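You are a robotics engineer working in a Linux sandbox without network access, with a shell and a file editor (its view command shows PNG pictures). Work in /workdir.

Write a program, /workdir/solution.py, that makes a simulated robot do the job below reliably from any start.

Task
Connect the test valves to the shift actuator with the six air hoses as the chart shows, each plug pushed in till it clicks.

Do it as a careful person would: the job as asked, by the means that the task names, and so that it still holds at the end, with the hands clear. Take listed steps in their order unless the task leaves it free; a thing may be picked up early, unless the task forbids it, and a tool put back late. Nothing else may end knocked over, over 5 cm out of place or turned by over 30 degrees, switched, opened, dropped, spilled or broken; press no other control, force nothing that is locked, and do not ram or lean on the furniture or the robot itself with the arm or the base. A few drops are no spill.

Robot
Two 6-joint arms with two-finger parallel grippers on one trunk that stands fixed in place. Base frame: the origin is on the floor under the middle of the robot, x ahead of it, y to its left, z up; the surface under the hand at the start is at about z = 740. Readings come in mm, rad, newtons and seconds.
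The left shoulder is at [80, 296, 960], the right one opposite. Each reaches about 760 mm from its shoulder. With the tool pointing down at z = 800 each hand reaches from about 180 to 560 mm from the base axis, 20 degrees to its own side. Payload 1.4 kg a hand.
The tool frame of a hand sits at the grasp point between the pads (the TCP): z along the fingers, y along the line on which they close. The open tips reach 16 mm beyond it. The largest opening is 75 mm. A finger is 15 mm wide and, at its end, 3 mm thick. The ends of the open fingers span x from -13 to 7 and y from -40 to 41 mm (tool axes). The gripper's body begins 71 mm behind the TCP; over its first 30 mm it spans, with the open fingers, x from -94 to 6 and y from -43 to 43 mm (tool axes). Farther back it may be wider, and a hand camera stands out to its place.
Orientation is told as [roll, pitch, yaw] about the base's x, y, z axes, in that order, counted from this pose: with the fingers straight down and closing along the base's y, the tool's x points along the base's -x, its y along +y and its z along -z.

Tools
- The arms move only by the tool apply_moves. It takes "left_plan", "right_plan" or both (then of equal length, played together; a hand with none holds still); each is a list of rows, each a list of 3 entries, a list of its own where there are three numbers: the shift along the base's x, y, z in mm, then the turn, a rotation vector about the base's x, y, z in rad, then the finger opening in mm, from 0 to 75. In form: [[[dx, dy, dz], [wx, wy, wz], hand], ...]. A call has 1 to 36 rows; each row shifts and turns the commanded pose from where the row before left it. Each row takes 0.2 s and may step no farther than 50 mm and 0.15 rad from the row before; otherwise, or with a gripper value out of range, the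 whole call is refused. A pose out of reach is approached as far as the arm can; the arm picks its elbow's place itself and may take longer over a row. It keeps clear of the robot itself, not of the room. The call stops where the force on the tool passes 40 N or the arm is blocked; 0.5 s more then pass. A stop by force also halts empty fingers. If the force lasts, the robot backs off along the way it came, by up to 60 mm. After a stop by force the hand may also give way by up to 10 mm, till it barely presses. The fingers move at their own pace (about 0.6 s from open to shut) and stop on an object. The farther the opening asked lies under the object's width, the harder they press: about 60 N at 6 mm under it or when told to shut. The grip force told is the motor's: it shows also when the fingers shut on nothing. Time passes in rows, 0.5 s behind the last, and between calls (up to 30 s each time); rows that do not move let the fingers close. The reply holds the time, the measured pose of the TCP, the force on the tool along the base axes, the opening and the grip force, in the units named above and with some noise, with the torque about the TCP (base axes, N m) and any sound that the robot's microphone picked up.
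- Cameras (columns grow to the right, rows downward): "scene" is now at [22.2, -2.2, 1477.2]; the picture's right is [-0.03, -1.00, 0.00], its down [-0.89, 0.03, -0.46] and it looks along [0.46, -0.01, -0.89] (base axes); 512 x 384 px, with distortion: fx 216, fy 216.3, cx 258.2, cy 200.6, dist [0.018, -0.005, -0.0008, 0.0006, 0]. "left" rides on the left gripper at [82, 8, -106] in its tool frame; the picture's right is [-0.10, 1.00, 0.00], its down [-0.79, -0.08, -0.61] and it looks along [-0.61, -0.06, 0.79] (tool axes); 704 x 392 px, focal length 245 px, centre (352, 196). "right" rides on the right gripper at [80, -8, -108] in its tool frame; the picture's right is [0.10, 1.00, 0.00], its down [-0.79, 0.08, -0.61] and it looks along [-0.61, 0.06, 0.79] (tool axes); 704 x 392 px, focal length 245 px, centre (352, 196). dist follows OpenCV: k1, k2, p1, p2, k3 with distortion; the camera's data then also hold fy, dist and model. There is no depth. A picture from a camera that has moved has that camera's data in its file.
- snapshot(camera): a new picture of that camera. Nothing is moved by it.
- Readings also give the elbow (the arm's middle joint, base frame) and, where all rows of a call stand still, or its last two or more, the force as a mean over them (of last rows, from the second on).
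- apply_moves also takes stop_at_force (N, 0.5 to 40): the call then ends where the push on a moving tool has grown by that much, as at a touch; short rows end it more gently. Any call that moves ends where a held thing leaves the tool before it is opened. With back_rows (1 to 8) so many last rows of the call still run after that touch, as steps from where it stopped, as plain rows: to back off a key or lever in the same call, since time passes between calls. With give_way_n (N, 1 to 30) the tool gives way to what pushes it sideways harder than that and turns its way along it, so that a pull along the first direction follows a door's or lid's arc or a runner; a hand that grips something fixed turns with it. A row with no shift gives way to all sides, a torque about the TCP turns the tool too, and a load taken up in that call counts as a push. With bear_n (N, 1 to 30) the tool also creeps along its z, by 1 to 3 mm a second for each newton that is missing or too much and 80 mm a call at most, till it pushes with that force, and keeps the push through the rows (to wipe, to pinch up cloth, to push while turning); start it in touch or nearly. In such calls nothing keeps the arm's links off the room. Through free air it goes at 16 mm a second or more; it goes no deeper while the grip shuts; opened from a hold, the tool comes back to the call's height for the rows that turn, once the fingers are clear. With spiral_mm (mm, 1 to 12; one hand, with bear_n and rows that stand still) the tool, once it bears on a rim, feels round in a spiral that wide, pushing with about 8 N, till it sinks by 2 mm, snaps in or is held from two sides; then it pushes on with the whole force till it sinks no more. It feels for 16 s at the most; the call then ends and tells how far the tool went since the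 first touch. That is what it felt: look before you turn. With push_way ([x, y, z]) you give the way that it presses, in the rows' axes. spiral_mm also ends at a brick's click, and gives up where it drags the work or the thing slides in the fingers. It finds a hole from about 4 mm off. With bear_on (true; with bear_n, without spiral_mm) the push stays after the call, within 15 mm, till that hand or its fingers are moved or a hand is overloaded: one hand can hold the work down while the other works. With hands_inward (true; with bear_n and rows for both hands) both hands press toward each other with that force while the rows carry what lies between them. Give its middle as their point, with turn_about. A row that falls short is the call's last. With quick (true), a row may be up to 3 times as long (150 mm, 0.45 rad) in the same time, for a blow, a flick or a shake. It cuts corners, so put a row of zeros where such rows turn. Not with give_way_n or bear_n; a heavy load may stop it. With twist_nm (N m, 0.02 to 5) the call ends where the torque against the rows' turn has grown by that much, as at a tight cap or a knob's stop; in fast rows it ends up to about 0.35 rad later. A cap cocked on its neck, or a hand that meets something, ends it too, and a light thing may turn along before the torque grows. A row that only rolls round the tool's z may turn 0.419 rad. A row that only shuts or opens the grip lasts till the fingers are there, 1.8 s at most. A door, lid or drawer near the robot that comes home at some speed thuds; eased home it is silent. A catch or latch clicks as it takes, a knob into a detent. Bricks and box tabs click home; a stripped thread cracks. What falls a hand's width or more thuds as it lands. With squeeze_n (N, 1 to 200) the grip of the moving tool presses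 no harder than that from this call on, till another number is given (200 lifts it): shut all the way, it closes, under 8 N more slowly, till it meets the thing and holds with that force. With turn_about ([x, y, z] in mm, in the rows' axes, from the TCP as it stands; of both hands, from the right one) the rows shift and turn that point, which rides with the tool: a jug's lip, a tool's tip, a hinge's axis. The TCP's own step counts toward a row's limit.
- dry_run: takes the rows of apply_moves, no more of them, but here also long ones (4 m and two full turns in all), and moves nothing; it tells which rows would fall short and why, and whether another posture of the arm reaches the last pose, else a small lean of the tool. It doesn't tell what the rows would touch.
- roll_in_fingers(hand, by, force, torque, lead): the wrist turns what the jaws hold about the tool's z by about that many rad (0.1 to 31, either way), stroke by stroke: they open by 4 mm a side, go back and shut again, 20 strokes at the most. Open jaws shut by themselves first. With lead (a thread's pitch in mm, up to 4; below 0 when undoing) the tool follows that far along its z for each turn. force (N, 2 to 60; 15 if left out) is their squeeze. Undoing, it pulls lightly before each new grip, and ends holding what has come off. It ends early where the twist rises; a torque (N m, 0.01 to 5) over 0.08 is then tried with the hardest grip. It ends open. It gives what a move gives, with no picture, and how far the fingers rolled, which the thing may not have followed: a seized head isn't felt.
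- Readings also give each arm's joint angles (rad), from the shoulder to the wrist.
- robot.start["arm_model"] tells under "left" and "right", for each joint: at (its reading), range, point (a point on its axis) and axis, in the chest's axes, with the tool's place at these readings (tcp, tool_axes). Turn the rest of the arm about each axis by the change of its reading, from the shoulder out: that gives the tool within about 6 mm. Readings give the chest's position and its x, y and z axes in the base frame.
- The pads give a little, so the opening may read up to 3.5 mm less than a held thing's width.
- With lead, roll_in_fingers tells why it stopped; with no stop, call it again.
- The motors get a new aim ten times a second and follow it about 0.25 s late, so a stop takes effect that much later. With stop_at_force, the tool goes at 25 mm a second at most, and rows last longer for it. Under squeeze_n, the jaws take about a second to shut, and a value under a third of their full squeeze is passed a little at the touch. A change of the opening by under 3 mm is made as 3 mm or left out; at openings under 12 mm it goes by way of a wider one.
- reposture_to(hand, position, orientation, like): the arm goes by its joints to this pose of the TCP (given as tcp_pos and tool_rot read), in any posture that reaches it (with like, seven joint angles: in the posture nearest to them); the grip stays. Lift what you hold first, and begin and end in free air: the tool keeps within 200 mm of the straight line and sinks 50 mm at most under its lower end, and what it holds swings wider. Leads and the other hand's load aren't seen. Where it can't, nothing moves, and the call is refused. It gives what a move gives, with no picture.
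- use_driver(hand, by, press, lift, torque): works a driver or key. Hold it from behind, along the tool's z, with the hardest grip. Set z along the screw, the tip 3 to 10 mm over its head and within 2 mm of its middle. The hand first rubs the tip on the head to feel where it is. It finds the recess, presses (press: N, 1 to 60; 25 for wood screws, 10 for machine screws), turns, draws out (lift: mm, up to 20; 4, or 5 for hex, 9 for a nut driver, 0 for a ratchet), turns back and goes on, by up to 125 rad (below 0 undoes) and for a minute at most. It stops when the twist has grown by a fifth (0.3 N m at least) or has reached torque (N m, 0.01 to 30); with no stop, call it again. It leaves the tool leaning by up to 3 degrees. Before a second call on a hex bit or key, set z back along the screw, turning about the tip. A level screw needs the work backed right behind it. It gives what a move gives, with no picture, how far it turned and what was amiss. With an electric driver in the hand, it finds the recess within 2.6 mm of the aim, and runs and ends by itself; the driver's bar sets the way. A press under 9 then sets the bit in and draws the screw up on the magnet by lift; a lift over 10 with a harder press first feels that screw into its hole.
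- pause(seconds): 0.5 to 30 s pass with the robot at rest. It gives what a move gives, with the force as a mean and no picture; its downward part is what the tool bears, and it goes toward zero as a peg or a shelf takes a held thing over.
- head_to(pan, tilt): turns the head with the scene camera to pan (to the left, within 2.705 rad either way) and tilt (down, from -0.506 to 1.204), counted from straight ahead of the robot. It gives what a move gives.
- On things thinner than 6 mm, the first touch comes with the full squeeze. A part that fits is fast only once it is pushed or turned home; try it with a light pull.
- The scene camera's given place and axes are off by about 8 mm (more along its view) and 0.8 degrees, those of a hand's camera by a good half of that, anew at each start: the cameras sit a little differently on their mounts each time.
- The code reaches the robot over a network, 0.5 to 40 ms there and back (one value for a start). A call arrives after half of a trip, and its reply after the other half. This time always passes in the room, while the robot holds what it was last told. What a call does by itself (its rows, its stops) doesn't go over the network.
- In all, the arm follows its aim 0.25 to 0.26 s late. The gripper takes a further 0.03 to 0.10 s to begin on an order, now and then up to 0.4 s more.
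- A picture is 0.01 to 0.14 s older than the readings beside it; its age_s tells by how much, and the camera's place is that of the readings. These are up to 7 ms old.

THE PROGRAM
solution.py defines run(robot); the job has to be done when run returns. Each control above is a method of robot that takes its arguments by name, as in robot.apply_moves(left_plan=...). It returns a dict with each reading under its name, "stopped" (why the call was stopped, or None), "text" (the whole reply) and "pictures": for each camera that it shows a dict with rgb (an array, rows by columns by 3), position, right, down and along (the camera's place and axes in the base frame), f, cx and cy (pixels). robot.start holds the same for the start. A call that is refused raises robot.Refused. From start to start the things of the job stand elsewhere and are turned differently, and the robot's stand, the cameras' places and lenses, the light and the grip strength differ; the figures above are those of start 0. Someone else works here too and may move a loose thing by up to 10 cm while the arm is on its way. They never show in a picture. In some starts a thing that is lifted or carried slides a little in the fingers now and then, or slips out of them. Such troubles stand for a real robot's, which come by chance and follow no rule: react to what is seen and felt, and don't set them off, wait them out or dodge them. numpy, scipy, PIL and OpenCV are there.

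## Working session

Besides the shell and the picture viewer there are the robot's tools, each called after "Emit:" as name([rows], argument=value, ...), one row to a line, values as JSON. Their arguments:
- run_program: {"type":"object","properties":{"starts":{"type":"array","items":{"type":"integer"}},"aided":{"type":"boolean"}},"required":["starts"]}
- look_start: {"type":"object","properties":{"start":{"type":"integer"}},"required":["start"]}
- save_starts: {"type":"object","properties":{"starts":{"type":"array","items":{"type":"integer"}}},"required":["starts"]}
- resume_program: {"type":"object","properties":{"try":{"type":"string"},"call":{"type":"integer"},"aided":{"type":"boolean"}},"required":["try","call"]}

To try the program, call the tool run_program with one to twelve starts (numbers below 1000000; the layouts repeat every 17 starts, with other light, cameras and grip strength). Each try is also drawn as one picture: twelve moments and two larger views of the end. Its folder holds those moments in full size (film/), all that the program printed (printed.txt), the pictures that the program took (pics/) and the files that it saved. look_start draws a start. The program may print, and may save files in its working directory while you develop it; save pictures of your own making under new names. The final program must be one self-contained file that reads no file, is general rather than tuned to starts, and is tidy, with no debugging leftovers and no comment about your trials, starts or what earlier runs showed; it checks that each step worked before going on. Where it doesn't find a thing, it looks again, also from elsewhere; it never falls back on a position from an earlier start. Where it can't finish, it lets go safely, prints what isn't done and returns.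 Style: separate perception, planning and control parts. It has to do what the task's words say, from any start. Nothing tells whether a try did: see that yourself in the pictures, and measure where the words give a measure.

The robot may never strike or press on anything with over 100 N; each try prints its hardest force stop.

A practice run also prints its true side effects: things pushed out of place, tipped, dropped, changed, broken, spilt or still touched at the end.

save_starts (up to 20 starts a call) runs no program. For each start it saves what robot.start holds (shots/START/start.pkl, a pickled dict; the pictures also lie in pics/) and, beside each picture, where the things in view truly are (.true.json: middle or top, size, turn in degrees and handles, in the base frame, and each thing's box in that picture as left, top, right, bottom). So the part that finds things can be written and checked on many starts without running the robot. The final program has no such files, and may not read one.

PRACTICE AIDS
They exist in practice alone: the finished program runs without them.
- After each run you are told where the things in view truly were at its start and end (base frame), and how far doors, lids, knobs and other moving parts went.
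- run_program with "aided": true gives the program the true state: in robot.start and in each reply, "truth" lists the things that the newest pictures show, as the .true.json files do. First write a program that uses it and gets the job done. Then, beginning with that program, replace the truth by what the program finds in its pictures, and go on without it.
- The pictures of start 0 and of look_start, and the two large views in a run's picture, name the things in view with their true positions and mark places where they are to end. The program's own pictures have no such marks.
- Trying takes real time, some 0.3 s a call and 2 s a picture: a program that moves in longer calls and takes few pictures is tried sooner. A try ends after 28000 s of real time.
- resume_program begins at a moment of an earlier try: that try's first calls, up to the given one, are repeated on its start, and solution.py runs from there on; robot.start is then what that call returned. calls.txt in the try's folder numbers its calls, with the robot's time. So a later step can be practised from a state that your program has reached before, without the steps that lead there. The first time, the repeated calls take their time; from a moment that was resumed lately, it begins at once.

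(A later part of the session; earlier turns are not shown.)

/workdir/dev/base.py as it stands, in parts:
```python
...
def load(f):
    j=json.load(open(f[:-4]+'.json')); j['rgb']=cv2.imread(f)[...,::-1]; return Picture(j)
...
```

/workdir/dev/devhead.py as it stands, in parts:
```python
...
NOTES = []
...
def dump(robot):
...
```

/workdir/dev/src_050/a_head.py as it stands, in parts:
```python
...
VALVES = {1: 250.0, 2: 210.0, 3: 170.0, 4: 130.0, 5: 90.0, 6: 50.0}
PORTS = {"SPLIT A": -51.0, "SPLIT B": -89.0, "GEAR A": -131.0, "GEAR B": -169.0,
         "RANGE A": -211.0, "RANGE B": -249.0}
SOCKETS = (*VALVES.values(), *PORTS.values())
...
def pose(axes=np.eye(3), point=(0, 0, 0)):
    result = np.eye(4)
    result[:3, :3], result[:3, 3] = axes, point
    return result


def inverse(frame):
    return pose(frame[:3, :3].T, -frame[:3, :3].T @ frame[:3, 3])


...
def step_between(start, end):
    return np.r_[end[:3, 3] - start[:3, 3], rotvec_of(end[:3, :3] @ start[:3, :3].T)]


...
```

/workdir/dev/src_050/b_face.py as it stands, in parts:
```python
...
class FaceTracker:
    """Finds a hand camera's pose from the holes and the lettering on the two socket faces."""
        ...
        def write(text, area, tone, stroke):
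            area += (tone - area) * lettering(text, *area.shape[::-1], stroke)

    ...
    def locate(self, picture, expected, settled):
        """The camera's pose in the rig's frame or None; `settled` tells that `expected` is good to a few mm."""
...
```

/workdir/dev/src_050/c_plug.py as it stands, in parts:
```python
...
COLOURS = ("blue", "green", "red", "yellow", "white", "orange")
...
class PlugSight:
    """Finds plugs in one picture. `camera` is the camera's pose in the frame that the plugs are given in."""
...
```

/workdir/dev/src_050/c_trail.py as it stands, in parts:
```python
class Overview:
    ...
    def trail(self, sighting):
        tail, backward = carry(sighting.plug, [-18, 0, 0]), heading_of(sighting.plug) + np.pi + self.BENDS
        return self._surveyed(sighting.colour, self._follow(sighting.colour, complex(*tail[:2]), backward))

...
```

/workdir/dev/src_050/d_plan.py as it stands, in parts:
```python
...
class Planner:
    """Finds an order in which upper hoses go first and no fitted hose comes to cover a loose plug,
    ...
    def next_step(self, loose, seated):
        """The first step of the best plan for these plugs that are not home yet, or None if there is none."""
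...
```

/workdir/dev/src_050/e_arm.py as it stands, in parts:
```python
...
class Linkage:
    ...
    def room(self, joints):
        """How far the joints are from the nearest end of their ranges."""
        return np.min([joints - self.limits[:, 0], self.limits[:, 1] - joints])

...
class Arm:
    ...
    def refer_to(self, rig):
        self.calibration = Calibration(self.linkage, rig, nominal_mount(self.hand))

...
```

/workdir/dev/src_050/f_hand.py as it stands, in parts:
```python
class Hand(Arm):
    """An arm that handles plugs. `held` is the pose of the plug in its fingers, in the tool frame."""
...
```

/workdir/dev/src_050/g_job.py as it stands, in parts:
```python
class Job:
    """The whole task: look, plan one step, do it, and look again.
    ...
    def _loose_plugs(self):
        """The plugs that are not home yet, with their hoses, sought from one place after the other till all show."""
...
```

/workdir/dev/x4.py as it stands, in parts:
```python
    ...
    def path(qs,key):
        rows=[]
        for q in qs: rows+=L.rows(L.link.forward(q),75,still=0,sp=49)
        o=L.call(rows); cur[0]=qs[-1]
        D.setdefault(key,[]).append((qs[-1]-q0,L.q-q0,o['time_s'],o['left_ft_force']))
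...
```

```bash
cd /workdir && head -40 dev/plan_sim.py; cat dev/t94.py; grep -n "def reaches" -A22 src/e_arm.py; grep -n "class Arm" -A28 src/e_arm.py; cat dev/build.py; nproc
```

```text
# the planner's first plan on the layouts as perceived in run 004 / true ones
exec(open('/workdir/dev/base.py').read())
class R: pass
CH={c:(VALVES[i+1],PORTS[p]) for i,(c,p) in enumerate(zip(COLOURS,("SPLIT A","GEAR A","SPLIT B","RANGE A","RANGE B","GEAR B")))}
OR={0:((-192,-299,.6),(-145,-364,.6)),1:((-175,-270,.6),(-130,-340,.6)),2:((-125,-205,0),(-127,-285,0)),3:((-45,-315,0),(-45,-395,0)),4:((-85,-270,0),(-75,-350,0)),5:((-108,-280,.3),(-83,-355,.3)),6:((-60,-255,-.2),(-75,-335,-.2)),7:((-75,-290,0),(-70,-370,0)),8:((-150,-190,.3),(-125,-265,.3)),9:((-80,-290,.2),(-62,-368,.2)),10:((-145,-185,-.5),(-180,-255,-.5)),11:((-60,-280,-.6),(-100,-345,-.6))}
P=None
for k in map(int,sys.argv[1:]):
    r=R(); r.start=pickle.load(open(f'shots/{k}/start.pkl','rb')); T=[]
    for f in glob.glob(f'shots/{k}/pics/*.true.json'):
        j=json.load(open(f)); T+=j if isinstance(j,list) else next(v for v in j.values() if isinstance(v,list))
    loose=distinct([Sighting(c,lying_at(p[:3,3],heading_of(p))) for c in COLOURS[:5] for p in true_plugs(T,c)])
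    loose+=[Sighting('orange',lying_at(p,p[2])) for p in OR.get(k,OR[7])]
    Planner.ROUNDS=int(os.environ.get("B",Planner.ROUNDS))
    P=P or Planner(CH,{h:Arm(r,h,RIG0,None) for h in HANDS}); P.plan=[]
    for rep in range(int(os.environ.get("N",1))):
        t0=time.time(); s=P.next_step(loose,set()); print(k,len(loose),f'{time.time()-t0:.1f}s',NOTES[-1][12:])
exec(open('/workdir/dev/t92.py').read().split("if __name__=='__main__':\n  reach")[0])
A={**pickle.load(open('dev/all0_0.pkl','rb')),**pickle.load(open('dev/all0_1.pkl','rb'))}
K=float(sys.argv[1])
def dragging(hose,start,place): return next((2 if (end.y-start.y)*(place.y-start.y)<0 else K for end in hose if end.seated),6)
reach=None
for lay in sorted(A):
    P=Planner(CH,j.hands); P.reach=reach=reach or P.reach
    NOTES.clear(); P.next_step([Sighting(**dict(s,trail=Trail(*s['trail']))) for s in A[lay]],set()); print(lay,NOTES[-1][12:].split('|')[0])
153:    def reaches(self, tool, bend=0.6):
154-        """Whether the arm gets to this pose with room in its joints, its elbow bent this much,
155-        and the hand and its camera clear of the robot's body."""
156-        point, camera = carry(inverse(self.calibration.base) @ tool, [(0, 0, 0), self.calibration.mount[:3, 3]])
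157-        if point[0] < 240 or camera[0] < 200 and camera[2] < 877:
158-            return False
159-        joints = self.calibration.joints_for(tool, self.linkage.rest)
160-        return joints is not None and self.linkage.room(joints) > 0.08 and joints[2] > bend
161-
162-    def _joints_for(self, tool):
163-        joints = self.calibration.joints_for(tool, self.joints)
164-        if joints is None:
165-            raise Halted("a pose is out of reach")
166-        return self.linkage.within(joints)
167-
168-    def _aim_at(self, joints, before):
169-        """The joint aims that bring the joints from `before` to these readings against their friction."""
170-        self.leaning = np.clip(self.leaning + (joints - before) / 0.0015, -1, 1)
171-        return joints + self.leaning * self.FRICTION
172-
173-    def _travel(self, way, free):
174-        """Leads the joints through these readings. After a free move, the commanded pose is reckoned anew
175-        from where they came to rest, which takes up any load."""
102:class Arm:
103-    """One arm with its gripper and camera. Tool poses are true ones, in the rig's frame once that is known."""
104-
105-    STIFFNESS = np.array([80, 80, 80, 10, 10, 10]) * 1e3
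106-    FRICTION = np.array([7, 21, 14, 16, 10.5, 8.5]) * 1e-3
107-
108-    def __init__(self, robot, hand, tracker):
109-        start = robot.start
110-        self.robot, self.hand, self.tracker = robot, hand, tracker
111-        self.linkage = Linkage(start["arm_model"][hand], pose(np.array(start["chest axes"]).T, start["chest position"]))
112-        self.refer_to(np.eye(4))
113-        self.aim = self._read(start)
114-        self.opening, self.leaning, self.clicks, self.fix = 75.0, np.zeros(6), 0, None
115-
116-    def refer_to(self, rig):
117-        self.calibration = Calibration(self.linkage, rig, nominal_mount(self.hand))
118-
119-    @property
120-    def tool(self):
121-        return self.calibration.tool(self.joints)
122-
123-    def _read(self, reply):
124-        axes = Rotation.from_euler("xyz", reply[self.hand + "_tool_rot"]).as_matrix() @ TOOL_DOWN
125-        reading = pose(axes, reply[self.hand + "_tcp_pos"])
126-        joints = np.array(reply[self.hand + "_joint angles"])[Linkage.JOINTS]
127-        exact = self.linkage.solve(reading, joints)
128-        self.joints = joints if exact is None else exact
129-        self.width = reply[self.hand + "_gripper_width"]
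130-        self.force = np.array(reply[self.hand + "_ft_force"])
import sys,glob,re
# build.py final | dev [extra files]
mode=sys.argv[1]; parts=[open(f).read() for f in sorted(glob.glob('/workdir/src/*.py'))]
if mode=='dev': parts.insert(1,open('/workdir/dev/devhead.py').read()); parts+=[open(f).read() for f in sys.argv[2:]]
s=''.join(parts)
if mode=='final': s=''.join(l for l in s.splitlines(True) if not l.rstrip().endswith('#dev'))
if mode=='final': s=re.sub(r'\n\n+(# ={20,}\n# \w+\n)',r'\n\n\n\1',re.sub(r'\n{4,}','\n\n\n',s))
open('/workdir/solution.py','w').write(s); compile(s,'solution.py','exec'); print(len(s.splitlines()),'lines')
2
```

```bash
cd /workdir && python dev/fin_s.py 051_start899 18 12 && cp v/m.png v/m899.png; sed -n 1,239p src/e_arm.py | grep -n "def move" -A62
```

```text
30 [52, 75, 111, 141, 173, 212, 251, 271, 286, 301, 392, 424, 456, 486, 513, 556, 605, 632, 672, 715, 735, 770, 787, 802, 816, 829, 844, 865, 886, 913]
188:    def move(self, *tools, pace=40.0, free=True):
189-        """Goes straight from pose to pose, `pace` mm a row, easing out. `free` tells that nothing is to be touched."""
190-        way, start = [self.joints], self.tool
191-        for tool in tools:
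192-            step = step_between(start, tool)
193-            length = max(np.linalg.norm(step[:3]), 300 * np.linalg.norm(step[3:]), 0.1)
194-            left, stride = [0.0], 1.5 if tool is tools[-1] else pace
195-            while left[0] + stride < length:
196-                left, stride = [left[0] + stride, *left], min(2.4 * stride, pace)
197-            for distance in left:
198-                joints = self.calibration.joints_for(nudged(start, (1 - distance / length) * step), way[-1])
199-                if joints is not None:
200-                    way.append(self.linkage.within(joints))
201-            start = tool
202-        if joints is None:
203-            raise Halted("a pose is out of reach")
204-        self._travel(way[1:], free)
205-
206-    def approach(self, tool, direction):
207-        """Comes to a pose by a short run-up in which every joint moves, so that its friction is known."""
208-        goal = self._joints_for(tool)
209-        run = goal - self._joints_for(shifted(tool, *(-6 * direction)))
210-        run = np.copysign(np.maximum(np.abs(run), 0.5 * self.FRICTION), run)
211-        self._travel([goal - share * run for share in (1, 1, 0.7, 0.45, 0.25, 0.1, 0)], True)
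212-        note("approach", step_between(self.tool, tool)[:3], (goal - self.joints) * 1e3)  #dev
213-
214-    def press(self, tool, at, forces):
215-        """Aims so far beyond this pose that the point `at` pushes along x with one force after the other."""
216-        joints = self._joints_for(tool)
217-        wrench = np.r_[1, 0, 0, np.cross(at - tool[:3, 3], [1, 0, 0])]
218-        give = self.linkage.jacobian(joints + self.calibration.offsets).T @ wrench / self.STIFFNESS
219-        aim = self._aim_at(joints, self.joints)
220-        self._send([self.linkage.forward(self.linkage.within(aim + force * give)) for force in forces])
221-
222-    def grip(self, opening):
223-        self.opening = opening
224-        self._send([self.aim] * 3)
225-
226-    def look(self, learn=True, fix=True):
227-        """Takes a picture, and sets the arm's own pose right by the socket faces where they show."""
228-        reply = self.robot.snapshot(camera=self.hand)
229-        picture, calibration = Picture(reply["pictures"][self.hand]), self.calibration
230-        expected = self.tool @ calibration.mount
231-        self.fix = fix = self.tracker.locate(picture, expected, len(calibration.views) >= 3) if fix else None
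232-        if fix:
233-            if learn:
234-                calibration.learn(self.joints, fix)
235-            calibration.follow(self.joints, fix)
236-        LOG.append(("snap", self.hand, reply, self.joints, expected, fix, self.tool @ calibration.mount, calibration.mount))  #dev
237-        self.truth = reply.get("truth")  #dev
238-        note("look", len(LOG), fix and (fix.marks, step_between(expected, fix.camera) * DEG))  #dev
239-        return PlugSight(picture, self.tool @ calibration.mount)
```

View /workdir/v/m899.png

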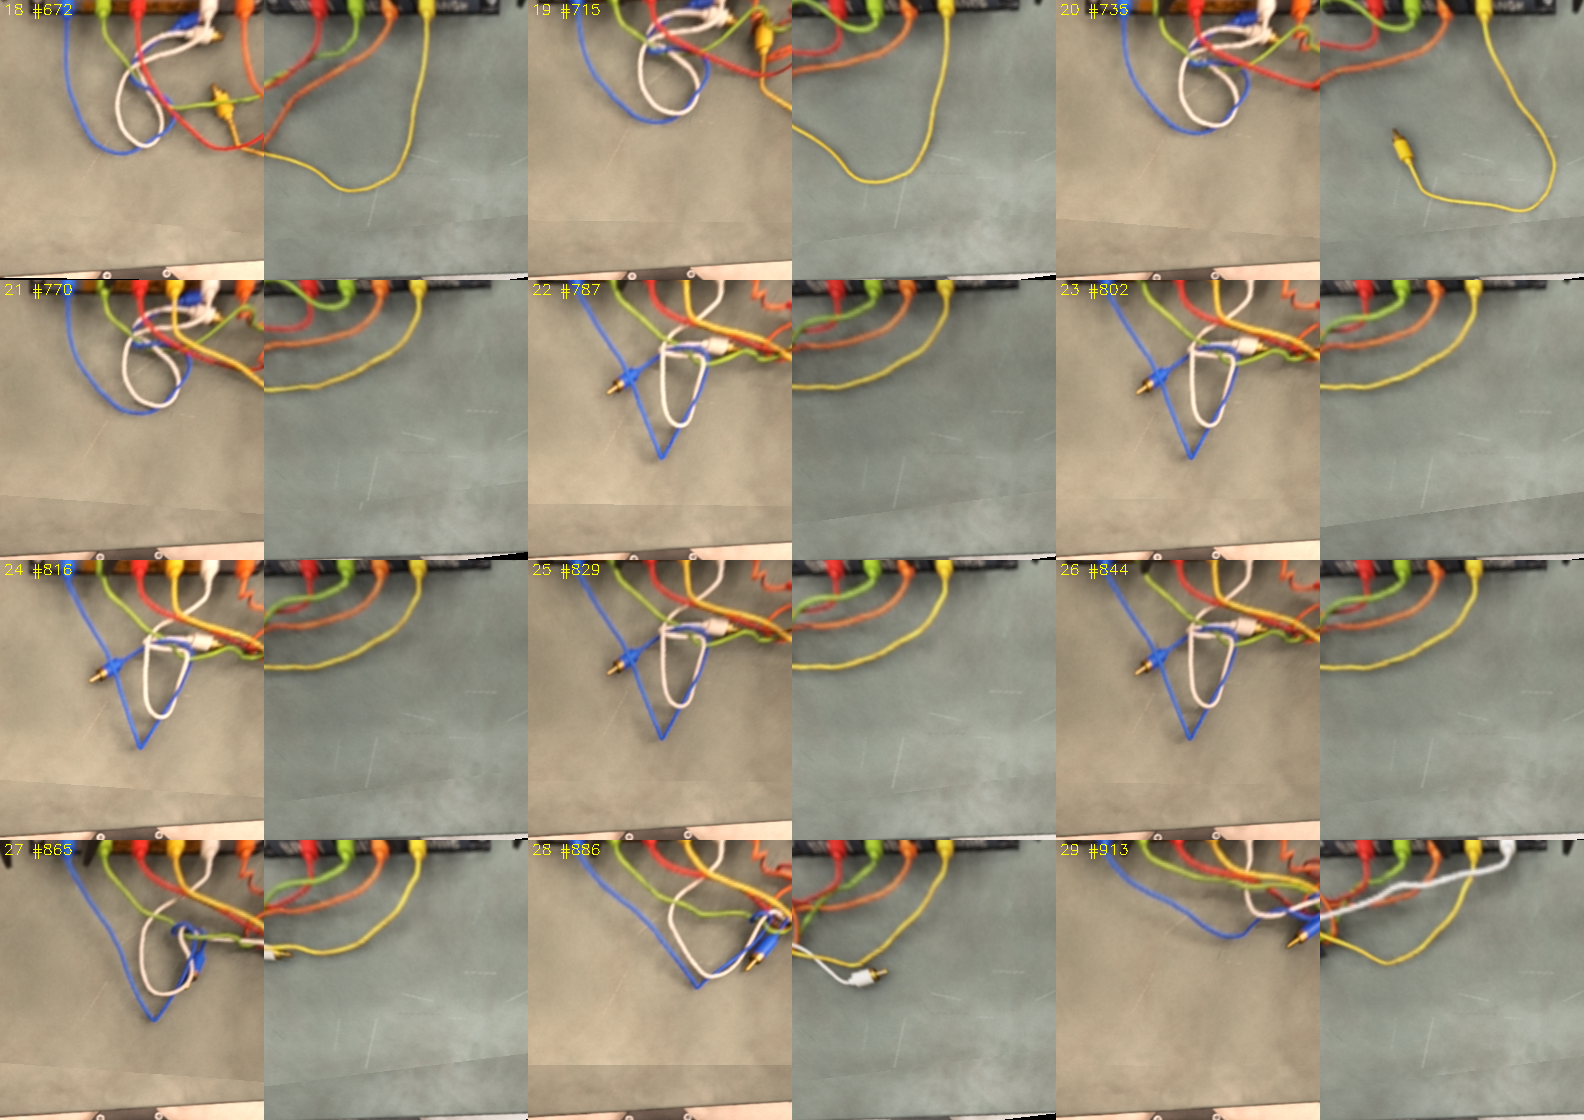

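```bash
cd /workdir && cat dev/t92.py; cat dev/base.py; cat dev/devhead.py; ls runs/052_start867/pics | grep -E "^(5[0-9][0-9]|35[0-9]|34[0-9])_.*png" | tr '\n' ' '; sed -n '/^3[0-4][0-9]\b/p' runs/052_start867/calls.txt | cut -c1-200 | sed -n 15,50p
```

```text
exec(open('/workdir/dev/t64.py').read().split("if __name__")[0])
D=pickle.load(open('dev/l15.pkl','rb'))
st=pickle.load(open('shots/865/start.pkl','rb')); r=R(); r.start=st; j=Job(r); j.chart=CH
for h in j.hands.values(): h.refer_to(RIG0)
def L_of(k): return [Sighting(**dict(s,trail=Trail(*s['trail']))) for s in D[k][0]]
runs=[k[0] for k in D if k[1]==0]
if __name__=='__main__':
  reach=None
  for run in (sys.argv[1:] or runs):
    P=Planner(CH,j.hands); P.reach=reach=reach or P.reach
    for n in range(3):
        NOTES.clear(); s=P.next_step(L_of((run,n)),D[run,n][1]); a,b=NOTES[-1][12:].split('|')
        print(run[-3:],n,a[:58].ljust(58),'|',b[:120])
        if n<2:
            new=(D[run,n+1][1]-D[run,n][1]).pop(); P.move=next((m for m in P.plan if m.place.seated and m.place.y==new),None); s.socket=new; P.record(s,True,True)
import pickle,json,time,glob,sys,os
for _f in sorted(glob.glob('/workdir/src/*.py')): exec(open(_f).read())
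exec(open('/workdir/dev/devhead.py').read())
RIG0=pose(point=(515,0,740))
def load(f):
    j=json.load(open(f[:-4]+'.json')); j['rgb']=cv2.imread(f)[...,::-1]; return Picture(j)
def draw(pic,px,col=(255,0,255),r=30,s=6,c=None,im=None):
    c=np.round(px.mean(0) if c is None else c).astype(int)
    if im is None: im=cv2.resize(cv2.getRectSubPix(pic.rgb[...,::-1].copy(),(2*r+1,2*r+1),(float(c[0]),float(c[1]))),None,fx=s,fy=s,interpolation=cv2.INTER_CUBIC)
    for p in px: cv2.circle(im,tuple(int(v) for v in np.round((p-c+r+.5)*s-.5)),1,col,-1)
    return im
def tile(ims,cols,out,flip=True):
    ims=[i[::-1,::-1] if flip else i for i in ims]
    while len(ims)%cols: ims.append(ims[0]*0)
    cv2.imwrite(out,np.vstack([np.hstack(ims[i:i+cols]) for i in range(0,len(ims),cols)]))

def read_log(run):
    st,log=pickle.load(open(f'/workdir/runs/{run}/log.pkl','rb')); return st,log
def pic_of(l):
    p=list(l[2]['pictures'].values())[0]; return Picture(dict(p,rgb=cv2.imdecode(p['rgb'],1)))

def cycles(run):
    """For each planning cycle the lookout snapshots (in pairs) and the step that followed."""
    st,log=read_log(run); out=[]; snaps=[]
    for a,b in zip(log,log[1:]):
        if a[0]==b[0]=='snap' and a[1]=='left' and b[1]=='right': snaps+=[a,b]
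        if b[0]=='step' and snaps: out.append((snaps,b)); snaps=[]
    return out+([(snaps,None)] if len(snaps)>=4 else [])
import pickle as _pickle, time as _time
np.set_printoptions(suppress=True, linewidth=220, precision=1)
LOG = []
NOTES = []
DEG = np.array([1, 1, 1, 57.3, 57.3, 57.3])
def note(*a):
    t = next((l[4]["time_s"] for l in reversed(LOG) if l[0] == "go"), 0)
    NOTES.append("%6.1f " % t + " ".join("%.2f" % x if isinstance(x, float) else str(x) for x in a))
def dump(robot):
    open("notes.txt", "w").write("\n".join(NOTES) + "\n")
    import dataclasses
    out = []
    for l in LOG:
        l = [dataclasses.asdict(x) if dataclasses.is_dataclass(x) else x for x in l]
        if l[0] == "snap":
            l[2] = dict(l[2], pictures={k: dict(p, rgb=cv2.imencode(".png", np.ascontiguousarray(p["rgb"]))[1]) for k, p in l[2]["pictures"].items()})
        out.append(l)
    _pickle.dump((robot.start, out), open("log.pkl", "wb"))
def extra(text):
    return [l for l in text.split("\n") if not l.startswith(("left", "right", "chest", "head", "time", "stops so"))]
def true_plugs(truth,col): return [pose(turn([0,0,np.radians(t['yaw']+90)])@turn([0,np.radians(90-t['tilt']),0]),np.array(t['centre'])-[515,0,740])@pose(point=(-10,0,0)) for t in truth or () if t['name']==col+' hose plug']
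340_left.png 341_right.png 344_right.png 354_left.png 355_right.png 358_left.png 359_right.png 500_right.png 502_right.png 505_right.png 513_left.png 514_right.png 517_left.png 518_right.png 521_left.png 522_right.png 525_left.png 526_right.png 528_right.png 530_right.png 314 551.1 s apply_moves
315 551.2 s snapshot
316 551.4 s snapshot
317 553.4 s apply_moves
318 555.2 s apply_moves
319 555.2 s snapshot
320 555.5 s snapshot
321 561.7 s apply_moves
322 561.7 s snapshot
323 564.6 s apply_moves
324 564.6 s snapshot
325 566.6 s apply_moves
326 568.0 s apply_moves
327 571.3 s apply_moves
328 571.4 s snapshot
329 573.7 s apply_moves
330 573.7 s snapshot
331 576.0 s apply_moves
332 576.1 s snapshot
333 578.2 s apply_moves
334 579.5 s apply_moves
335 579.6 s snapshot
336 581.7 s apply_moves
337 582.8 s apply_moves
338 584.4 s apply_moves
339 586.1 s apply_moves
340 588.7 s apply_moves
341 590.4 s apply_moves
342 590.5 s snapshot
343 590.7 s snapshot
344 592.6 s apply_moves
345 594.4 s apply_moves
346 594.4 s snapshot
347 594.7 s snapshot
348 600.2 s apply_moves
349 603.2 s apply_moves
```

```bash
cd /workdir && cat > dev/t95.py <<'EOF'
"""Replays a survey of a final run: python dev/t95.py RUN survey seatedcsv"""
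exec(open('/workdir/dev/base.py').read())
class R: pass
CH={c:(VALVES[i+1],PORTS[p]) for i,(c,p) in enumerate(zip(COLOURS,("SPLIT A","GEAR A","SPLIT B","RANGE A","RANGE B","GEAR B")))}
RIG0=pose(point=(525,0,740)); T=FaceTracker()
def sight(f):
    p=load(f[:-5]+'.png'); exp=inverse(RIG0)@p.camera
    fix=T.locate(p,exp,False)
    return PlugSight(p,fix.camera if fix else exp)
r=R(); r.start=pickle.load(open('shots/865/start.pkl','rb')); j=Job(r); j.chart=CH
for h in j.hands.values(): h.refer_to(RIG0)
def survey(run,n,free):
    num=lambda f:int(os.path.basename(f).split('_')[0])
    fs=sorted(glob.glob(f'runs/{run}/pics/*_left.json')+glob.glob(f'runs/{run}/pics/*_right.json'), key=num)
    D=[json.load(open(f)) for f in fs]
    pairs=[i for i in range(3,len(fs)-1) if 'left' in fs[i] and 'right' in fs[i+1] and num(fs[i+1])==num(fs[i])+1 and D[i]['position'][2]>1080 and D[i+1]['position'][2]>1080]
    i=[i for i in pairs if D[i]['position'][0]>205 and i-2 in pairs][n]
    S=[sight(f) for f in fs[i-2:i+2]]
    j.seated=set(SOCKETS)-set(free); j.pushes=Counter(j.seated)
    j._sights=lambda look: S[:2] if look==Hand.REAR else S[2:] if look==Hand.HIGH else []
    return j._loose_plugs(), set(j.seated)
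if __name__=='__main__':
    out={}
    for key in [('052_start867',9,(210,170,50,-89,-169)),('052_start867',10,(210,170,50,-89,-169)),('052_start867',16,(210,)),('051_start899',22,(-51,-249)),('051_start899',27,(-51,-249)),('051_start899',29,(-51,))]:
        L,seated=survey(*key); out[key]=([dict(s.__dict__,trail=tuple(s.trail) if isinstance(s.trail,tuple) else tuple(s.trail.__dict__.values())) for s in L],seated)
        P=Planner(CH,j.hands); s=P.next_step(L,seated)
        print(key); print('\n'.join(NOTES)); NOTES.clear()
        print('  ->',s and (s.hand,s.sighting.colour,s.grasp,s.target[:2,3],s.hold is not None and s.hold[:2,3]))
        for x in L: print('   trail',x.colour,len(x.trail.points),x.trail.points[::30].round().tolist(),x.trail.room[::30].round())
    pickle.dump(out,open('dev/stuck.pkl','wb'))
EOF
time python dev/t95.py
```

```text
('052_start867', 9, (210, 170, 50, -89, -169))
   0.0 loose [('red', [-17, 421], 13, 0.85, None), ('red', [-2, 343], 14, 0.83, None), ('orange', [-192, -299], 35, 0.81, None), ('orange', [-145, -364], 35, 0.79, None), ('green', [-25, -155], -13, 0.4, None)]
   0.0 loose [('red', [-17, 421], 13, 0.85, None), ('red', [-2, 343], 14, 0.83, None), ('orange', [-192, -299], 35, 0.81, None), ('orange', [-145, -364], 35, 0.79, None), ('green', [-24, -154], -20, 0.47, None)]
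   0.0 stuck green Place(x=-24.0, y=-154.0, heading=np.float64(-0.35), seated=False) boxed 8
   0.0 plan 35.05 Gl_60 Gl210 Rr170 Rl-89 Ol-169 Or50 | g<y0.1/0.5 g<y0.6/0.5 g<y0.8/0.5 g<w0.0/0.5 g<w0.6/0.5 g<w0.9/0.5
  -> ('right', 'green', Grasp(pitch=0.0, skew=0.0, backward=False), array([-202.6,   42. ]), array([-148. ,  -91.9]))
   trail green 424 [[-40.0, -147.0], [-65.0, -130.0], [-89.0, -113.0], [-118.0, -106.0], [-145.0, -94.0], [-169.0, -77.0], [-176.0, -49.0], [-159.0, -25.0], [-132.0, -13.0], [-105.0, -21.0], [-99.0, -50.0], [-94.0, -79.0], [-81.0, -106.0], [-56.0, -119.0], [-26.0, -116.0]] [ 8.  5. 23. 38. 48. 39. 54. 44. 15.  3.  3.  3. 14.  0. 28.]
   trail red 424 [[-35.0, 417.0], [-64.0, 413.0], [-94.0, 408.0], [-123.0, 400.0], [-152.0, 396.0], [-181.0, 388.0], [-207.0, 375.0], [-213.0, 346.0], [-199.0, 320.0], [-170.0, 312.0], [-140.0, 315.0], [-111.0, 320.0], [-82.0, 327.0], [-52.0, 333.0], [-23.0, 339.0]] [ 39.  53.  42.  29.  44.  67.  91. 101.  98.  80.  62.  52.  40.  28.  41.]
   trail red 424 [[-20.0, 339.0], [-49.0, 334.0], [-79.0, 329.0], [-108.0, 320.0], [-137.0, 315.0], [-167.0, 313.0], [-196.0, 319.0], [-212.0, 343.0], [-208.0, 372.0], [-183.0, 388.0], [-154.0, 395.0], [-125.0, 399.0], [-96.0, 406.0], [-66.0, 412.0], [-37.0, 419.0]] [ 41.  28.  37.  52.  61.  78.  96. 100.  92.  69.  45.  29.  40.  52.  41.]
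   trail orange 364 [[-207.0, -309.0], [-231.0, -327.0], [-257.0, -342.0], [-281.0, -360.0], [-298.0, -383.0], [-296.0, -413.0], [-293.0, -442.0], [-275.0, -461.0], [-253.0, -442.0], [-230.0, -422.0], [-205.0, -405.0], [-181.0, -389.0], [-154.0, -375.0]] [ 34.  63.  87. 112.   0.   0.   0.   0. 128.  99.  71.  45.  31.]
   trail orange 160 [[-160.0, -374.0], [-185.0, -391.0], [-209.0, -409.0], [-234.0, -426.0], [-256.0, -446.0], [-282.0, -460.0]] [ 31.  49.  75. 104. 133. 162.]
('052_start867', 10, (210, 170, 50, -89, -169))
   0.0 loose [('red', [-17, 421], 13, 0.84, None), ('orange', [-145, -364], 35, 0.82, None), ('orange', [-192, -299], 35, 0.81, None), ('red', [-2, 343], 14, 0.81, None), ('green', [-32, -156], -40, 0.58, None)]
   0.0 stuck green Place(x=-32.0, y=-156.0, heading=np.float64(-0.7), seated=False) boxed 8
   0.0 plan 60.82 Gl_60 Gl210 Rr170 Rl-89 Ol-169 Or50 | g<b0.5/0.5 g<b0.6/0.5 g<y0.1/0.5 g<y0.2/0.5 g<y0.3/0.5 g<y0.5/0.5 g<w0.0/0.5 g<w0.5/0.5 g<w0.8/0.5
  -> ('right', 'green', Grasp(pitch=0.0, skew=0.0, backward=False), array([-167.9,   48.8]), array([-95.7, -60.8]))
   trail green 404 [[-46.0, -144.0], [-65.0, -122.0], [-81.0, -96.0], [-89.0, -68.0], [-112.0, -49.0], [-132.0, -27.0], [-132.0, 2.0], [-106.0, 9.0], [-87.0, -12.0], [-94.0, -40.0], [-83.0, -66.0], [-66.0, -90.0], [-40.0, -105.0], [-11.0, -114.0]] [ 6.  0.  5.  6.  0. 10.  7.  0.  5.  0.  0.  5. 14. 41.]
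   trail red 424 [[-35.0, 417.0], [-64.0, 413.0], [-94.0, 407.0], [-123.0, 400.0], [-153.0, 396.0], [-181.0, 388.0], [-206.0, 374.0], [-213.0, 345.0], [-198.0, 320.0], [-169.0, 313.0], [-140.0, 315.0], [-110.0, 320.0], [-81.0, 327.0], [-52.0, 334.0], [-22.0, 338.0]] [ 39.  47.  38.  24.  40.  65.  89. 100.  96.  82.  65.  57.  37.  24.  41.]
   trail red 424 [[-20.0, 339.0], [-49.0, 334.0], [-79.0, 328.0], [-107.0, 320.0], [-137.0, 316.0], [-167.0, 312.0], [-196.0, 318.0], [-211.0, 343.0], [-208.0, 372.0], [-184.0, 388.0], [-155.0, 395.0], [-125.0, 398.0], [-96.0, 406.0], [-67.0, 412.0], [-38.0, 418.0]] [ 40.  25.  35.  57.  64.  81.  94. 100.  90.  67.  42.  23.  37.  47.  42.]
   trail orange 220 [[-160.0, -374.0], [-184.0, -391.0], [-209.0, -408.0], [-236.0, -418.0], [-263.0, -421.0], [-288.0, -439.0], [-310.0, -458.0], [-337.0, -472.0]] [ 34.  64.  93.   0. 147. 177. 206. 235.]
   trail orange 164 [[-207.0, -309.0], [-233.0, -321.0], [-261.0, -326.0], [-287.0, -341.0], [-313.0, -356.0], [-337.0, -374.0]] [ 33.   0.  89. 119. 149. 178.]
('052_start867', 16, (210,))
   0.0 loose [('green', [1, -200], -39, 0.51, None)]
   0.0 stuck green Place(x=1.0, y=-200.0, heading=np.float64(-0.68), seated=False) boxed 7
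   0.0 plan 47.79 Gl_0 Gl210 | g<b0.9/0.5 g<r0.6/0.5 g<y0.5/0.5 g<y1.0/0.5 g<w0.3/0.5 g<o0.5/0.5 g<o0.7/0.5 g<o0.8/0.5
  -> ('right', 'green', Grasp(pitch=0.0, skew=0.0, backward=False), array([-210.1,   36.2]), array([ -81.7, -121.1]))
   trail green 424 [[-13.0, -189.0], [-27.0, -162.0], [-47.0, -140.0], [-72.0, -125.0], [-99.0, -111.0], [-119.0, -89.0], [-139.0, -67.0], [-158.0, -44.0], [-163.0, -16.0], [-143.0, 5.0], [-115.0, -1.0], [-118.0, -28.0], [-129.0, -56.0], [-131.0, -86.0], [-119.0, -113.0]] [ 0.  0. 21. 21.  0.  5.  0.  7.  8.  0.  0.  0.  0.  0.  5.]
('051_start899', 22, (-51, -249))
   0.0 loose [('white', [-92, 91], -96, 0.49, None), ('white', [4, 144], 6, 0.48, None), ('blue', [-2, 320], 12, 0.48, None), ('white', [-64, 96], -101, 0.47, None), ('blue', [27, 271], 0, 0.46, None), ('blue', [-104, 207], 125, 0.35, None)]
   0.0 plan 19.12 Wr_-180 Wr-249 Br-51 | w<r0.4/0.5 w<y0.4/0.5 w<o0.4/0.5
  -> ('left', 'white', Grasp(pitch=0.55, skew=0.0, backward=False), array([-175., -180.]), False)
   trail blue 4 [[-19.0, 316.0]] [0.]
   trail white 288 [[-90.0, 109.0], [-117.0, 120.0], [-147.0, 125.0], [-159.0, 148.0], [-132.0, 160.0], [-102.0, 161.0], [-72.0, 162.0], [-46.0, 150.0], [-30.0, 125.0], [-12.0, 100.0]] [ 9. 32.  7.  9. 31. 26.  8.  6.  0. 20.]
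('051_start899', 27, (-51, -249))
   0.0 loose [('blue', [-4, 318], 9, 0.51, None), ('white', [4, 143], 2, 0.51, None), ('blue', [-147, 93], 160, 0.5, None), ('white', [-120, 0], -95, 0.47, 'orange')]
   0.0 stuck white Place(x=4.0, y=143.0, heading=np.float64(0.03), seated=False) boxed 8
   0.0 plan 18.56 Wr_360 Wr_-180 Wr-249 Br-51 | w<r1.0/0.5 w<o0.2/0.5
  -> ('left', 'white', Grasp(pitch=0.0, skew=0.0, backward=False), array([-186.8,  308.2]), array([-113.4,  153. ]))
   trail blue 4 [[-22.0, 315.0]] [0.]
   trail white 392 [[-14.0, 142.0], [-38.0, 125.0], [-65.0, 130.0], [-88.0, 148.0], [-117.0, 153.0], [-147.0, 151.0], [-170.0, 133.0], [-166.0, 104.0], [-141.0, 89.0], [-113.0, 98.0], [-85.0, 100.0], [-56.0, 92.0], [-30.0, 78.0], [-5.0, 68.0]] [ 0.  0.  6. 14. 43. 44. 17.  6.  5. 10.  0.  0. 16.  6.]
('051_start899', 29, (-51,))
   0.0 loose [('blue', [-4, 317], 10, 0.5, None), ('blue', [27, 270], 4, 0.47, None), ('blue', [-88, 8], -43, 0.42, None)]
   0.0 plan 0.50 Br-51 | 
  -> ('left', 'blue', Grasp(pitch=0.55, skew=0, backward=False), array([-17., -51.]), False)
   trail blue 4 [[-21.0, 314.0]] [0.]
real	0m36.126s
user	0m37.453s
sys	0m0.811s
```

```bash
cd /workdir && cat > dev/t96.py <<'EOF'
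exec(open('/workdir/dev/t95.py').read().split("if __name__")[0])
run=sys.argv[1]; lo,hi=map(int,sys.argv[2:4])
num=lambda f:int(os.path.basename(f).split('_')[0])
fs=sorted(glob.glob(f'runs/{run}/pics/*_left.json')+glob.glob(f'runs/{run}/pics/*_right.json'), key=num)
for f in fs:
    if lo<=num(f)<=hi:
        p=load(f[:-5]+'.png'); exp=inverse(RIG0)@p.camera; fix=T.locate(p,exp,False)
        print(os.path.basename(f),exp[:3,3].round(),fix and (fix.marks,(step_between(exp,fix.camera)*DEG).round(1)))
EOF
python dev/t96.py 051_start899 775 940; python dev/t96.py 052_start867 335 365;  python dev/t96.py 052_start867 510 535; sed -n 1,222p src/b_face.py | grep -n "def locate" -A32
```

```text
783_left.json [-349.  237.  376.] None
784_right.json [-347. -248.  377.] None
787_left.json [-320.  277.  353.] None
788_right.json [-319. -280.  356.] None
792_left.json [-76. 168. 182.] None
798_left.json [-348.  244.  370.] None
799_right.json [-347. -248.  376.] None
802_left.json [-319.  276.  351.] None
803_right.json [-320. -278.  358.] None
806_left.json [-78. 170. 183.] None
812_left.json [-348.  246.  370.] None
813_right.json [-346. -249.  379.] None
816_left.json [-320.  276.  352.] (14, array([ 7. ,  5.9, -0.2, -0.8,  1.7, -4. ]))
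817_right.json [-317. -280.  358.] None
819_left.json [-186.  150.  170.] None
825_left.json [-347.  247.  371.] None
826_right.json [-343. -249.  376.] None
829_left.json [-317.  276.  348.] None
830_right.json [-319. -279.  359.] None
834_left.json [-241.  132.  172.] None
840_left.json [-348.  246.  369.] None
841_right.json [-346. -249.  380.] None
844_left.json [-318.  277.  347.] None
845_right.json [-317. -277.  360.] None
848_left.json [-76. 172. 183.] None
861_left.json [-349.  247.  370.] None
862_right.json [-347. -248.  382.] None
865_left.json [-318.  275.  346.] (14, array([ 6.1,  5.7, -0.4, -1.1,  1.5, -4. ]))
866_right.json [-311. -278.  359.] None
868_right.json [-129.  -86.  206.] None
882_left.json [-351.  247.  370.] None
883_right.json [-346. -250.  378.] None
886_left.json [-318.  277.  348.] None
887_right.json [-313. -280.  360.] None
889_right.json [-225.    2.  187.] None
891_right.json [-248.   37.   97.] None
895_right.json [-190. -257.  112.] None
897_right.json [-178. -259.  107.] None
899_right.json [-178. -258.  106.] None
902_right.json [-166. -259.  110.] None
909_left.json [-351.  247.  373.] None
910_right.json [-346. -252.  380.] None
913_left.json [-320.  276.  350.] None
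914_right.json [-313. -280.  357.] None
917_left.json [-283.  163.  203.] (15, array([ 9.6, 12.2,  1.6,  1.4,  3. , -3.9]))
918_right.json [-278. -168.  215.] None
921_left.json [-240.  209.  188.] None
922_right.json [-243. -214.  197.] None
924_right.json [-220. -221.  181.] None
926_right.json [-222. -261.  181.] None
335_left.json [-343.  245.  384.] (14, array([  5.9,   3.6, -15.1,   2. ,  -0.3,  -1.7]))
336_right.json [-330. -245.  385.] (14, array([ 7.4, -2.3, -9.4,  0.7, -4.9,  2.7]))
340_left.json [-310.  275.  361.] (19, array([  8.4,   1.9, -10.8,   2. ,   0.4,  -1.7]))
341_right.json [-305. -274.  363.] (16, array([ 7.9, -2.9, -8.1,  0.2, -5. ,  3. ]))
344_right.json [-223.  -56.  186.] None
354_left.json [-338.  247.  384.] (15, array([  5.5,   3. , -14.7,   2.2,  -0.4,  -1.6]))
355_right.json [-327. -246.  386.] None
358_left.json [-310.  276.  363.] (18, array([  8.6,   1.9, -11.4,   2. ,   0.5,  -1.6]))
359_right.json [-307. -273.  366.] (16, array([ 7.6, -3.2, -8.6,  0.3, -5. ,  3. ]))
361_left.json [-114.  327.  186.] None
363_left.json [-160.  327.   97.] None
513_left.json [-338.  247.  381.] None
514_right.json [-329. -243.  389.] None
517_left.json [-312.  277.  361.] None
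518_right.json [-304. -272.  367.] None
521_left.json [-275.  169.  215.] (16, array([15.2,  4.6, -7.8,  2.7,  0.6, -0.9]))
522_right.json [-272. -169.  214.] None
525_left.json [-242.  209.  198.] None
526_right.json [-234. -210.  198.] None
528_right.json [-215. -140.  182.] None
530_right.json [-213. -175.  181.] None
180:    def locate(self, picture, expected, settled):
181-        """The camera's pose in the rig's frame or None; `settled` tells that `expected` is good to a few mm."""
182-        spread = np.repeat([4.0, 0.015] if settled else [12.0, 0.06], 3)
183-        guesses = self._guesses(picture, expected, *((12, 3) if settled else (50, 8)))
184-        fixes = [self._grow(picture, expected, spread, guess, y) for guess, y in guesses]
185-        best = max(filter(None, fixes), key=lambda fix: fix.score, default=None)
186-        return best if best and best.marks >= (8 if settled else 14) else None
187-
188-
189-FINGER_END = np.array([10.0, 38.5, 14.5])
190-
191-
192-def nominal_mount(hand):
193-    """The hand camera's pose in the tool frame, as built."""
194-    place = np.array([80.0, 8.0 * SIDE[hand], -108.0])
195-    along, right = unit(-place), unit([-0.1 * SIDE[hand], 1, 0])
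196-    return pose(np.array([right, np.cross(along, right), along]).T, place)
197-
198-
199-def find_mount(hand, pictures):
200-    """The hand camera's pose in the tool frame, from the wide open fingers, which stay dark in all pictures."""
201-    zoom, top, left = 4, 105, 235
202-    brightest = np.max([picture.gray for picture in pictures], 0)[top:top + 115, left:left + 234]
203-    brightest = cv2.resize(brightest, None, fx=zoom, fy=zoom, interpolation=cv2.INTER_CUBIC)
204-    dark = np.percentile(brightest, 4)
205-    blobs, _ = ndimage.label(brightest < dark + 0.4 * (np.median(brightest[:30 * zoom]) - dark))
206-    ends = []
207-    for roots in np.array_split(blobs[-1], 2):
208-        if not roots.any():
209-            return None
210-        rows, columns = np.nonzero(blobs == np.bincount(roots[roots > 0]).argmax())
211-        end = rows < rows.min() + 2.5 * zoom
212-        ends.append((np.array([columns[end].mean(), rows[end].mean()]) + 0.5) / zoom - 0.5 + [left, top])
```

```bash
cd /workdir && python - <<'EOF'
s=open('dev/t95.py').read()
s=s.replace('''r=R(); r.start''','''CORR={}
def sight(f):
    p=load(f[:-5]+'.png'); exp=inverse(RIG0)@p.camera; run=f.split('/')[1]; side=f.split('_')[-1]
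    if (run,side) not in CORR:
        for g in sorted(glob.glob(f'runs/{run}/pics/*_{side}'))[3:]:
            q=load(g[:-5]+'.png'); e=inverse(RIG0)@q.camera
            if e[2,3]>340 and -325<e[0,3]<-300 and (fix:=T.locate(q,e,False)): CORR[run,side]=inverse(e)@fix.camera; break
    exp=exp@CORR[run,side]; fix=T.locate(p,exp,True)
    return PlugSight(p,fix.camera if fix else exp)
r=R(); r.start''')
s=s.replace("('051_start899',27,","('051_start899',23,(-51,-249)),('051_start899',27,")
s=s.replace("        for x in L: print(","        for x in L:\n          if x.colour in ('green','blue'): print(")
open('dev/t95.py','w').write(s)
EOF
time python dev/t95.py
```

```text
('052_start867', 9, (210, 170, 50, -89, -169))
   0.0 loose [('red', [-17, 422], 13, 0.85, None), ('red', [-2, 343], 14, 0.83, None), ('orange', [-192, -299], 35, 0.82, None), ('orange', [-145, -364], 35, 0.79, None), ('green', [-27, -157], -19, 0.35, None)]
   0.0 loose [('red', [-17, 422], 13, 0.85, None), ('red', [-2, 343], 14, 0.83, None), ('orange', [-192, -299], 35, 0.82, None), ('orange', [-145, -364], 35, 0.79, None), ('green', [-23, -154], -20, 0.47, None)]
   0.0 stuck green Place(x=-23.0, y=-154.0, heading=np.float64(-0.35), seated=False) boxed 8
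   0.0 plan 35.09 Gl_60 Gl210 Rr170 Rl-89 Ol-169 Or50 | g<y0.1/0.5 g<y0.6/0.5 g<y0.8/0.5 g<w0.0/0.5 g<w0.6/0.5 g<w0.9/0.5
  -> ('right', 'green', Grasp(pitch=0.0, skew=0.0, backward=False), array([-202.7,   41.7]), array([-148.2,  -92.4]))
   trail green 424 [[-40.0, -147.0], [-65.0, -130.0], [-89.0, -113.0], [-118.0, -106.0], [-145.0, -94.0], [-169.0, -77.0], [-176.0, -49.0], [-159.0, -25.0], [-132.0, -14.0], [-105.0, -22.0], [-99.0, -51.0], [-94.0, -80.0], [-84.0, -108.0], [-56.0, -118.0], [-27.0, -117.0]] [ 8.  6. 23. 38. 48. 39. 54. 44. 15.  3.  3.  4. 17.  0. 28.]
('052_start867', 10, (210, 170, 50, -89, -169))
   0.0 loose [('red', [-17, 422], 13, 0.84, None), ('orange', [-145, -364], 35, 0.82, None), ('red', [-2, 343], 14, 0.81, None), ('orange', [-192, -299], 34, 0.81, None), ('green', [-32, -156], -40, 0.59, None)]
   0.0 stuck green Place(x=-32.0, y=-156.0, heading=np.float64(-0.69), seated=False) boxed 8
   0.0 plan 60.06 Gl_60 Gl210 Rr170 Rl-89 Ol-169 Or50 | g<b0.5/0.5 g<b0.7/0.5 g<y0.1/0.5 g<y0.2/0.5 g<y0.3/0.5 g<y0.5/0.5 g<w0.0/0.5 g<w0.5/0.5 g<w0.9/0.5
  -> ('right', 'green', Grasp(pitch=0.0, skew=0.0, backward=False), array([-203.4,  103.3]), array([-93.2, -61.8]))
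   trail green 416 [[-46.0, -145.0], [-64.0, -121.0], [-81.0, -97.0], [-87.0, -69.0], [-110.0, -51.0], [-130.0, -29.0], [-133.0, -0.0], [-108.0, 13.0], [-84.0, -1.0], [-92.0, -29.0], [-90.0, -56.0], [-74.0, -81.0], [-51.0, -100.0], [-23.0, -110.0]] [ 6.  0.  6.  6.  0. 10.  8.  0. 10.  4. 13.  6.  6. 30.]
('052_start867', 16, (210,))
   0.0 loose [('green', [-32, -156], -38, 0.61, None)]
   0.0 stuck green Place(x=-32.0, y=-156.0, heading=np.float64(-0.67), seated=False) boxed 8
   0.0 plan 64.44 Gl_60 Gl210 | g<b0.5/0.5 g<b0.7/0.5 g<r0.6/0.5 g<y0.3/0.5 g<y0.5/0.5 g<w0.1/0.5 g<w0.5/0.5 g<w0.8/0.5 g<o0.3/0.5 g<o0.4/0.5
  -> ('right', 'green', Grasp(pitch=0.0, skew=0.0, backward=False), array([-172. ,   52.2]), array([-99.4, -60.6]))
   trail green 412 [[-46.0, -145.0], [-49.0, -115.0], [-64.0, -92.0], [-87.0, -74.0], [-109.0, -54.0], [-129.0, -32.0], [-134.0, -4.0], [-113.0, 14.0], [-90.0, -3.0], [-94.0, -33.0], [-91.0, -60.0], [-70.0, -82.0], [-46.0, -99.0], [-20.0, -111.0]] [ 4.  0.  0.  5.  0.  7.  8.  5.  0.  4. 12.  6. 12. 34.]
('051_start899', 22, (-51, -249))
   0.0 loose [('white', [-84, 82], -98, 0.48, None)]
   0.0 loose [('white', [-84, 82], -98, 0.48, None)]
   0.0 loose [('white', [-84, 82], -98, 0.48, None)]
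   0.0 loose [('white', [-84, 82], -98, 0.48, None)]
   0.0 loose [('white', [-84, 82], -98, 0.48, None)]
   0.0 hidden blue blue [-226.7  148.4]
   0.0 stuck blue Place(x=-227.0, y=148.0, heading=np.float64(-2.73), seated=False)  8
   0.0 plan 10.27 Wr_-180 Wr-249 Br_0 Br-51 | w<r0.2/0.5 w<y0.4/0.5 w<o0.2/0.5
  -> ('left', 'white', Grasp(pitch=0.55, skew=0.0, backward=False), array([-175., -180.]), False)
   trail blue 148 [[-213.0, 154.0], [-185.0, 165.0], [-156.0, 174.0], [-128.0, 183.0], [-101.0, 173.0]] [42. 26. 24. 15. 24.]
('051_start899', 23, (-51, -249))
   0.0 loose [('white', [-83, 81], -103, 0.52, None), ('blue', [-116, 192], 122, 0.39, None)]
   0.0 loose [('white', [-83, 81], -103, 0.52, None), ('blue', [-116, 192], 122, 0.39, None)]
   0.0 loose [('white', [-83, 81], -103, 0.52, None), ('blue', [-116, 192], 122, 0.39, None)]
   0.0 loose [('white', [-83, 81], -103, 0.52, None), ('blue', [-116, 192], 122, 0.39, None)]
   0.0 loose [('white', [-83, 81], -103, 0.52, None), ('blue', [-116, 192], 122, 0.39, None)]
   0.0 plan 14.60 Wr_-180 Wr-249 Br_0 Br-51 | b<w0.5/0.6 b<w0.9/0.3 w<y0.3/0.5 w<y0.4/0.5 w<o0.2/0.5
  -> ('left', 'white', Grasp(pitch=0.55, skew=0.0, backward=False), array([-175., -180.]), False)
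   trail blue 240 [[-107.0, 177.0], [-90.0, 153.0], [-80.0, 125.0], [-86.0, 96.0], [-114.0, 93.0], [-142.0, 105.0], [-166.0, 123.0], [-191.0, 139.0]] [23.  0.  0.  0.  0.  0.  5. 16.]
('051_start899', 27, (-51, -249))
   0.0 loose [('blue', [-138, 88], 156, 0.51, None), ('white', [-115, -9], -96, 0.5, 'orange')]
   0.0 plan 23.46 Wr_-120 Wr-249 Br~-10 Br-51 | b<w0.2/0.7 b<w0.3/0.6 b<w0.7/0.4 w<g0.8/0.5 w<y0.2/0.5 w<y0.8/0.5 w<y0.8/0.5 w<y0.9/0.5 w<y1.0/0.5 w<o0.1/0.5
  -> ('right', 'white', Grasp(pitch=0.0, skew=0.0, backward=True), array([-175., -120.]), False)
   trail blue 340 [[-122.0, 80.0], [-94.0, 78.0], [-85.0, 105.0], [-101.0, 131.0], [-117.0, 156.0], [-140.0, 173.0], [-167.0, 161.0], [-193.0, 146.0], [-191.0, 124.0], [-165.0, 109.0], [-139.0, 95.0], [-110.0, 86.0]] [11.  0.  5.  0.  0.  0.  0. 24. 18.  0.  5.  8.]
('051_start899', 29, (-51,))
   0.0 loose [('blue', [-110, -8], -47, 0.43, None)]
   0.0 plan 0.19 Br-51 | b<o1.0/0.5
  -> ('right', 'blue', Grasp(pitch=0.55, skew=0, backward=False), array([-17., -51.]), False)
   trail blue 4 [[-123.0, 6.0]] [0.]
real	0m33.909s
user	0m34.665s
sys	0m0.544s
```

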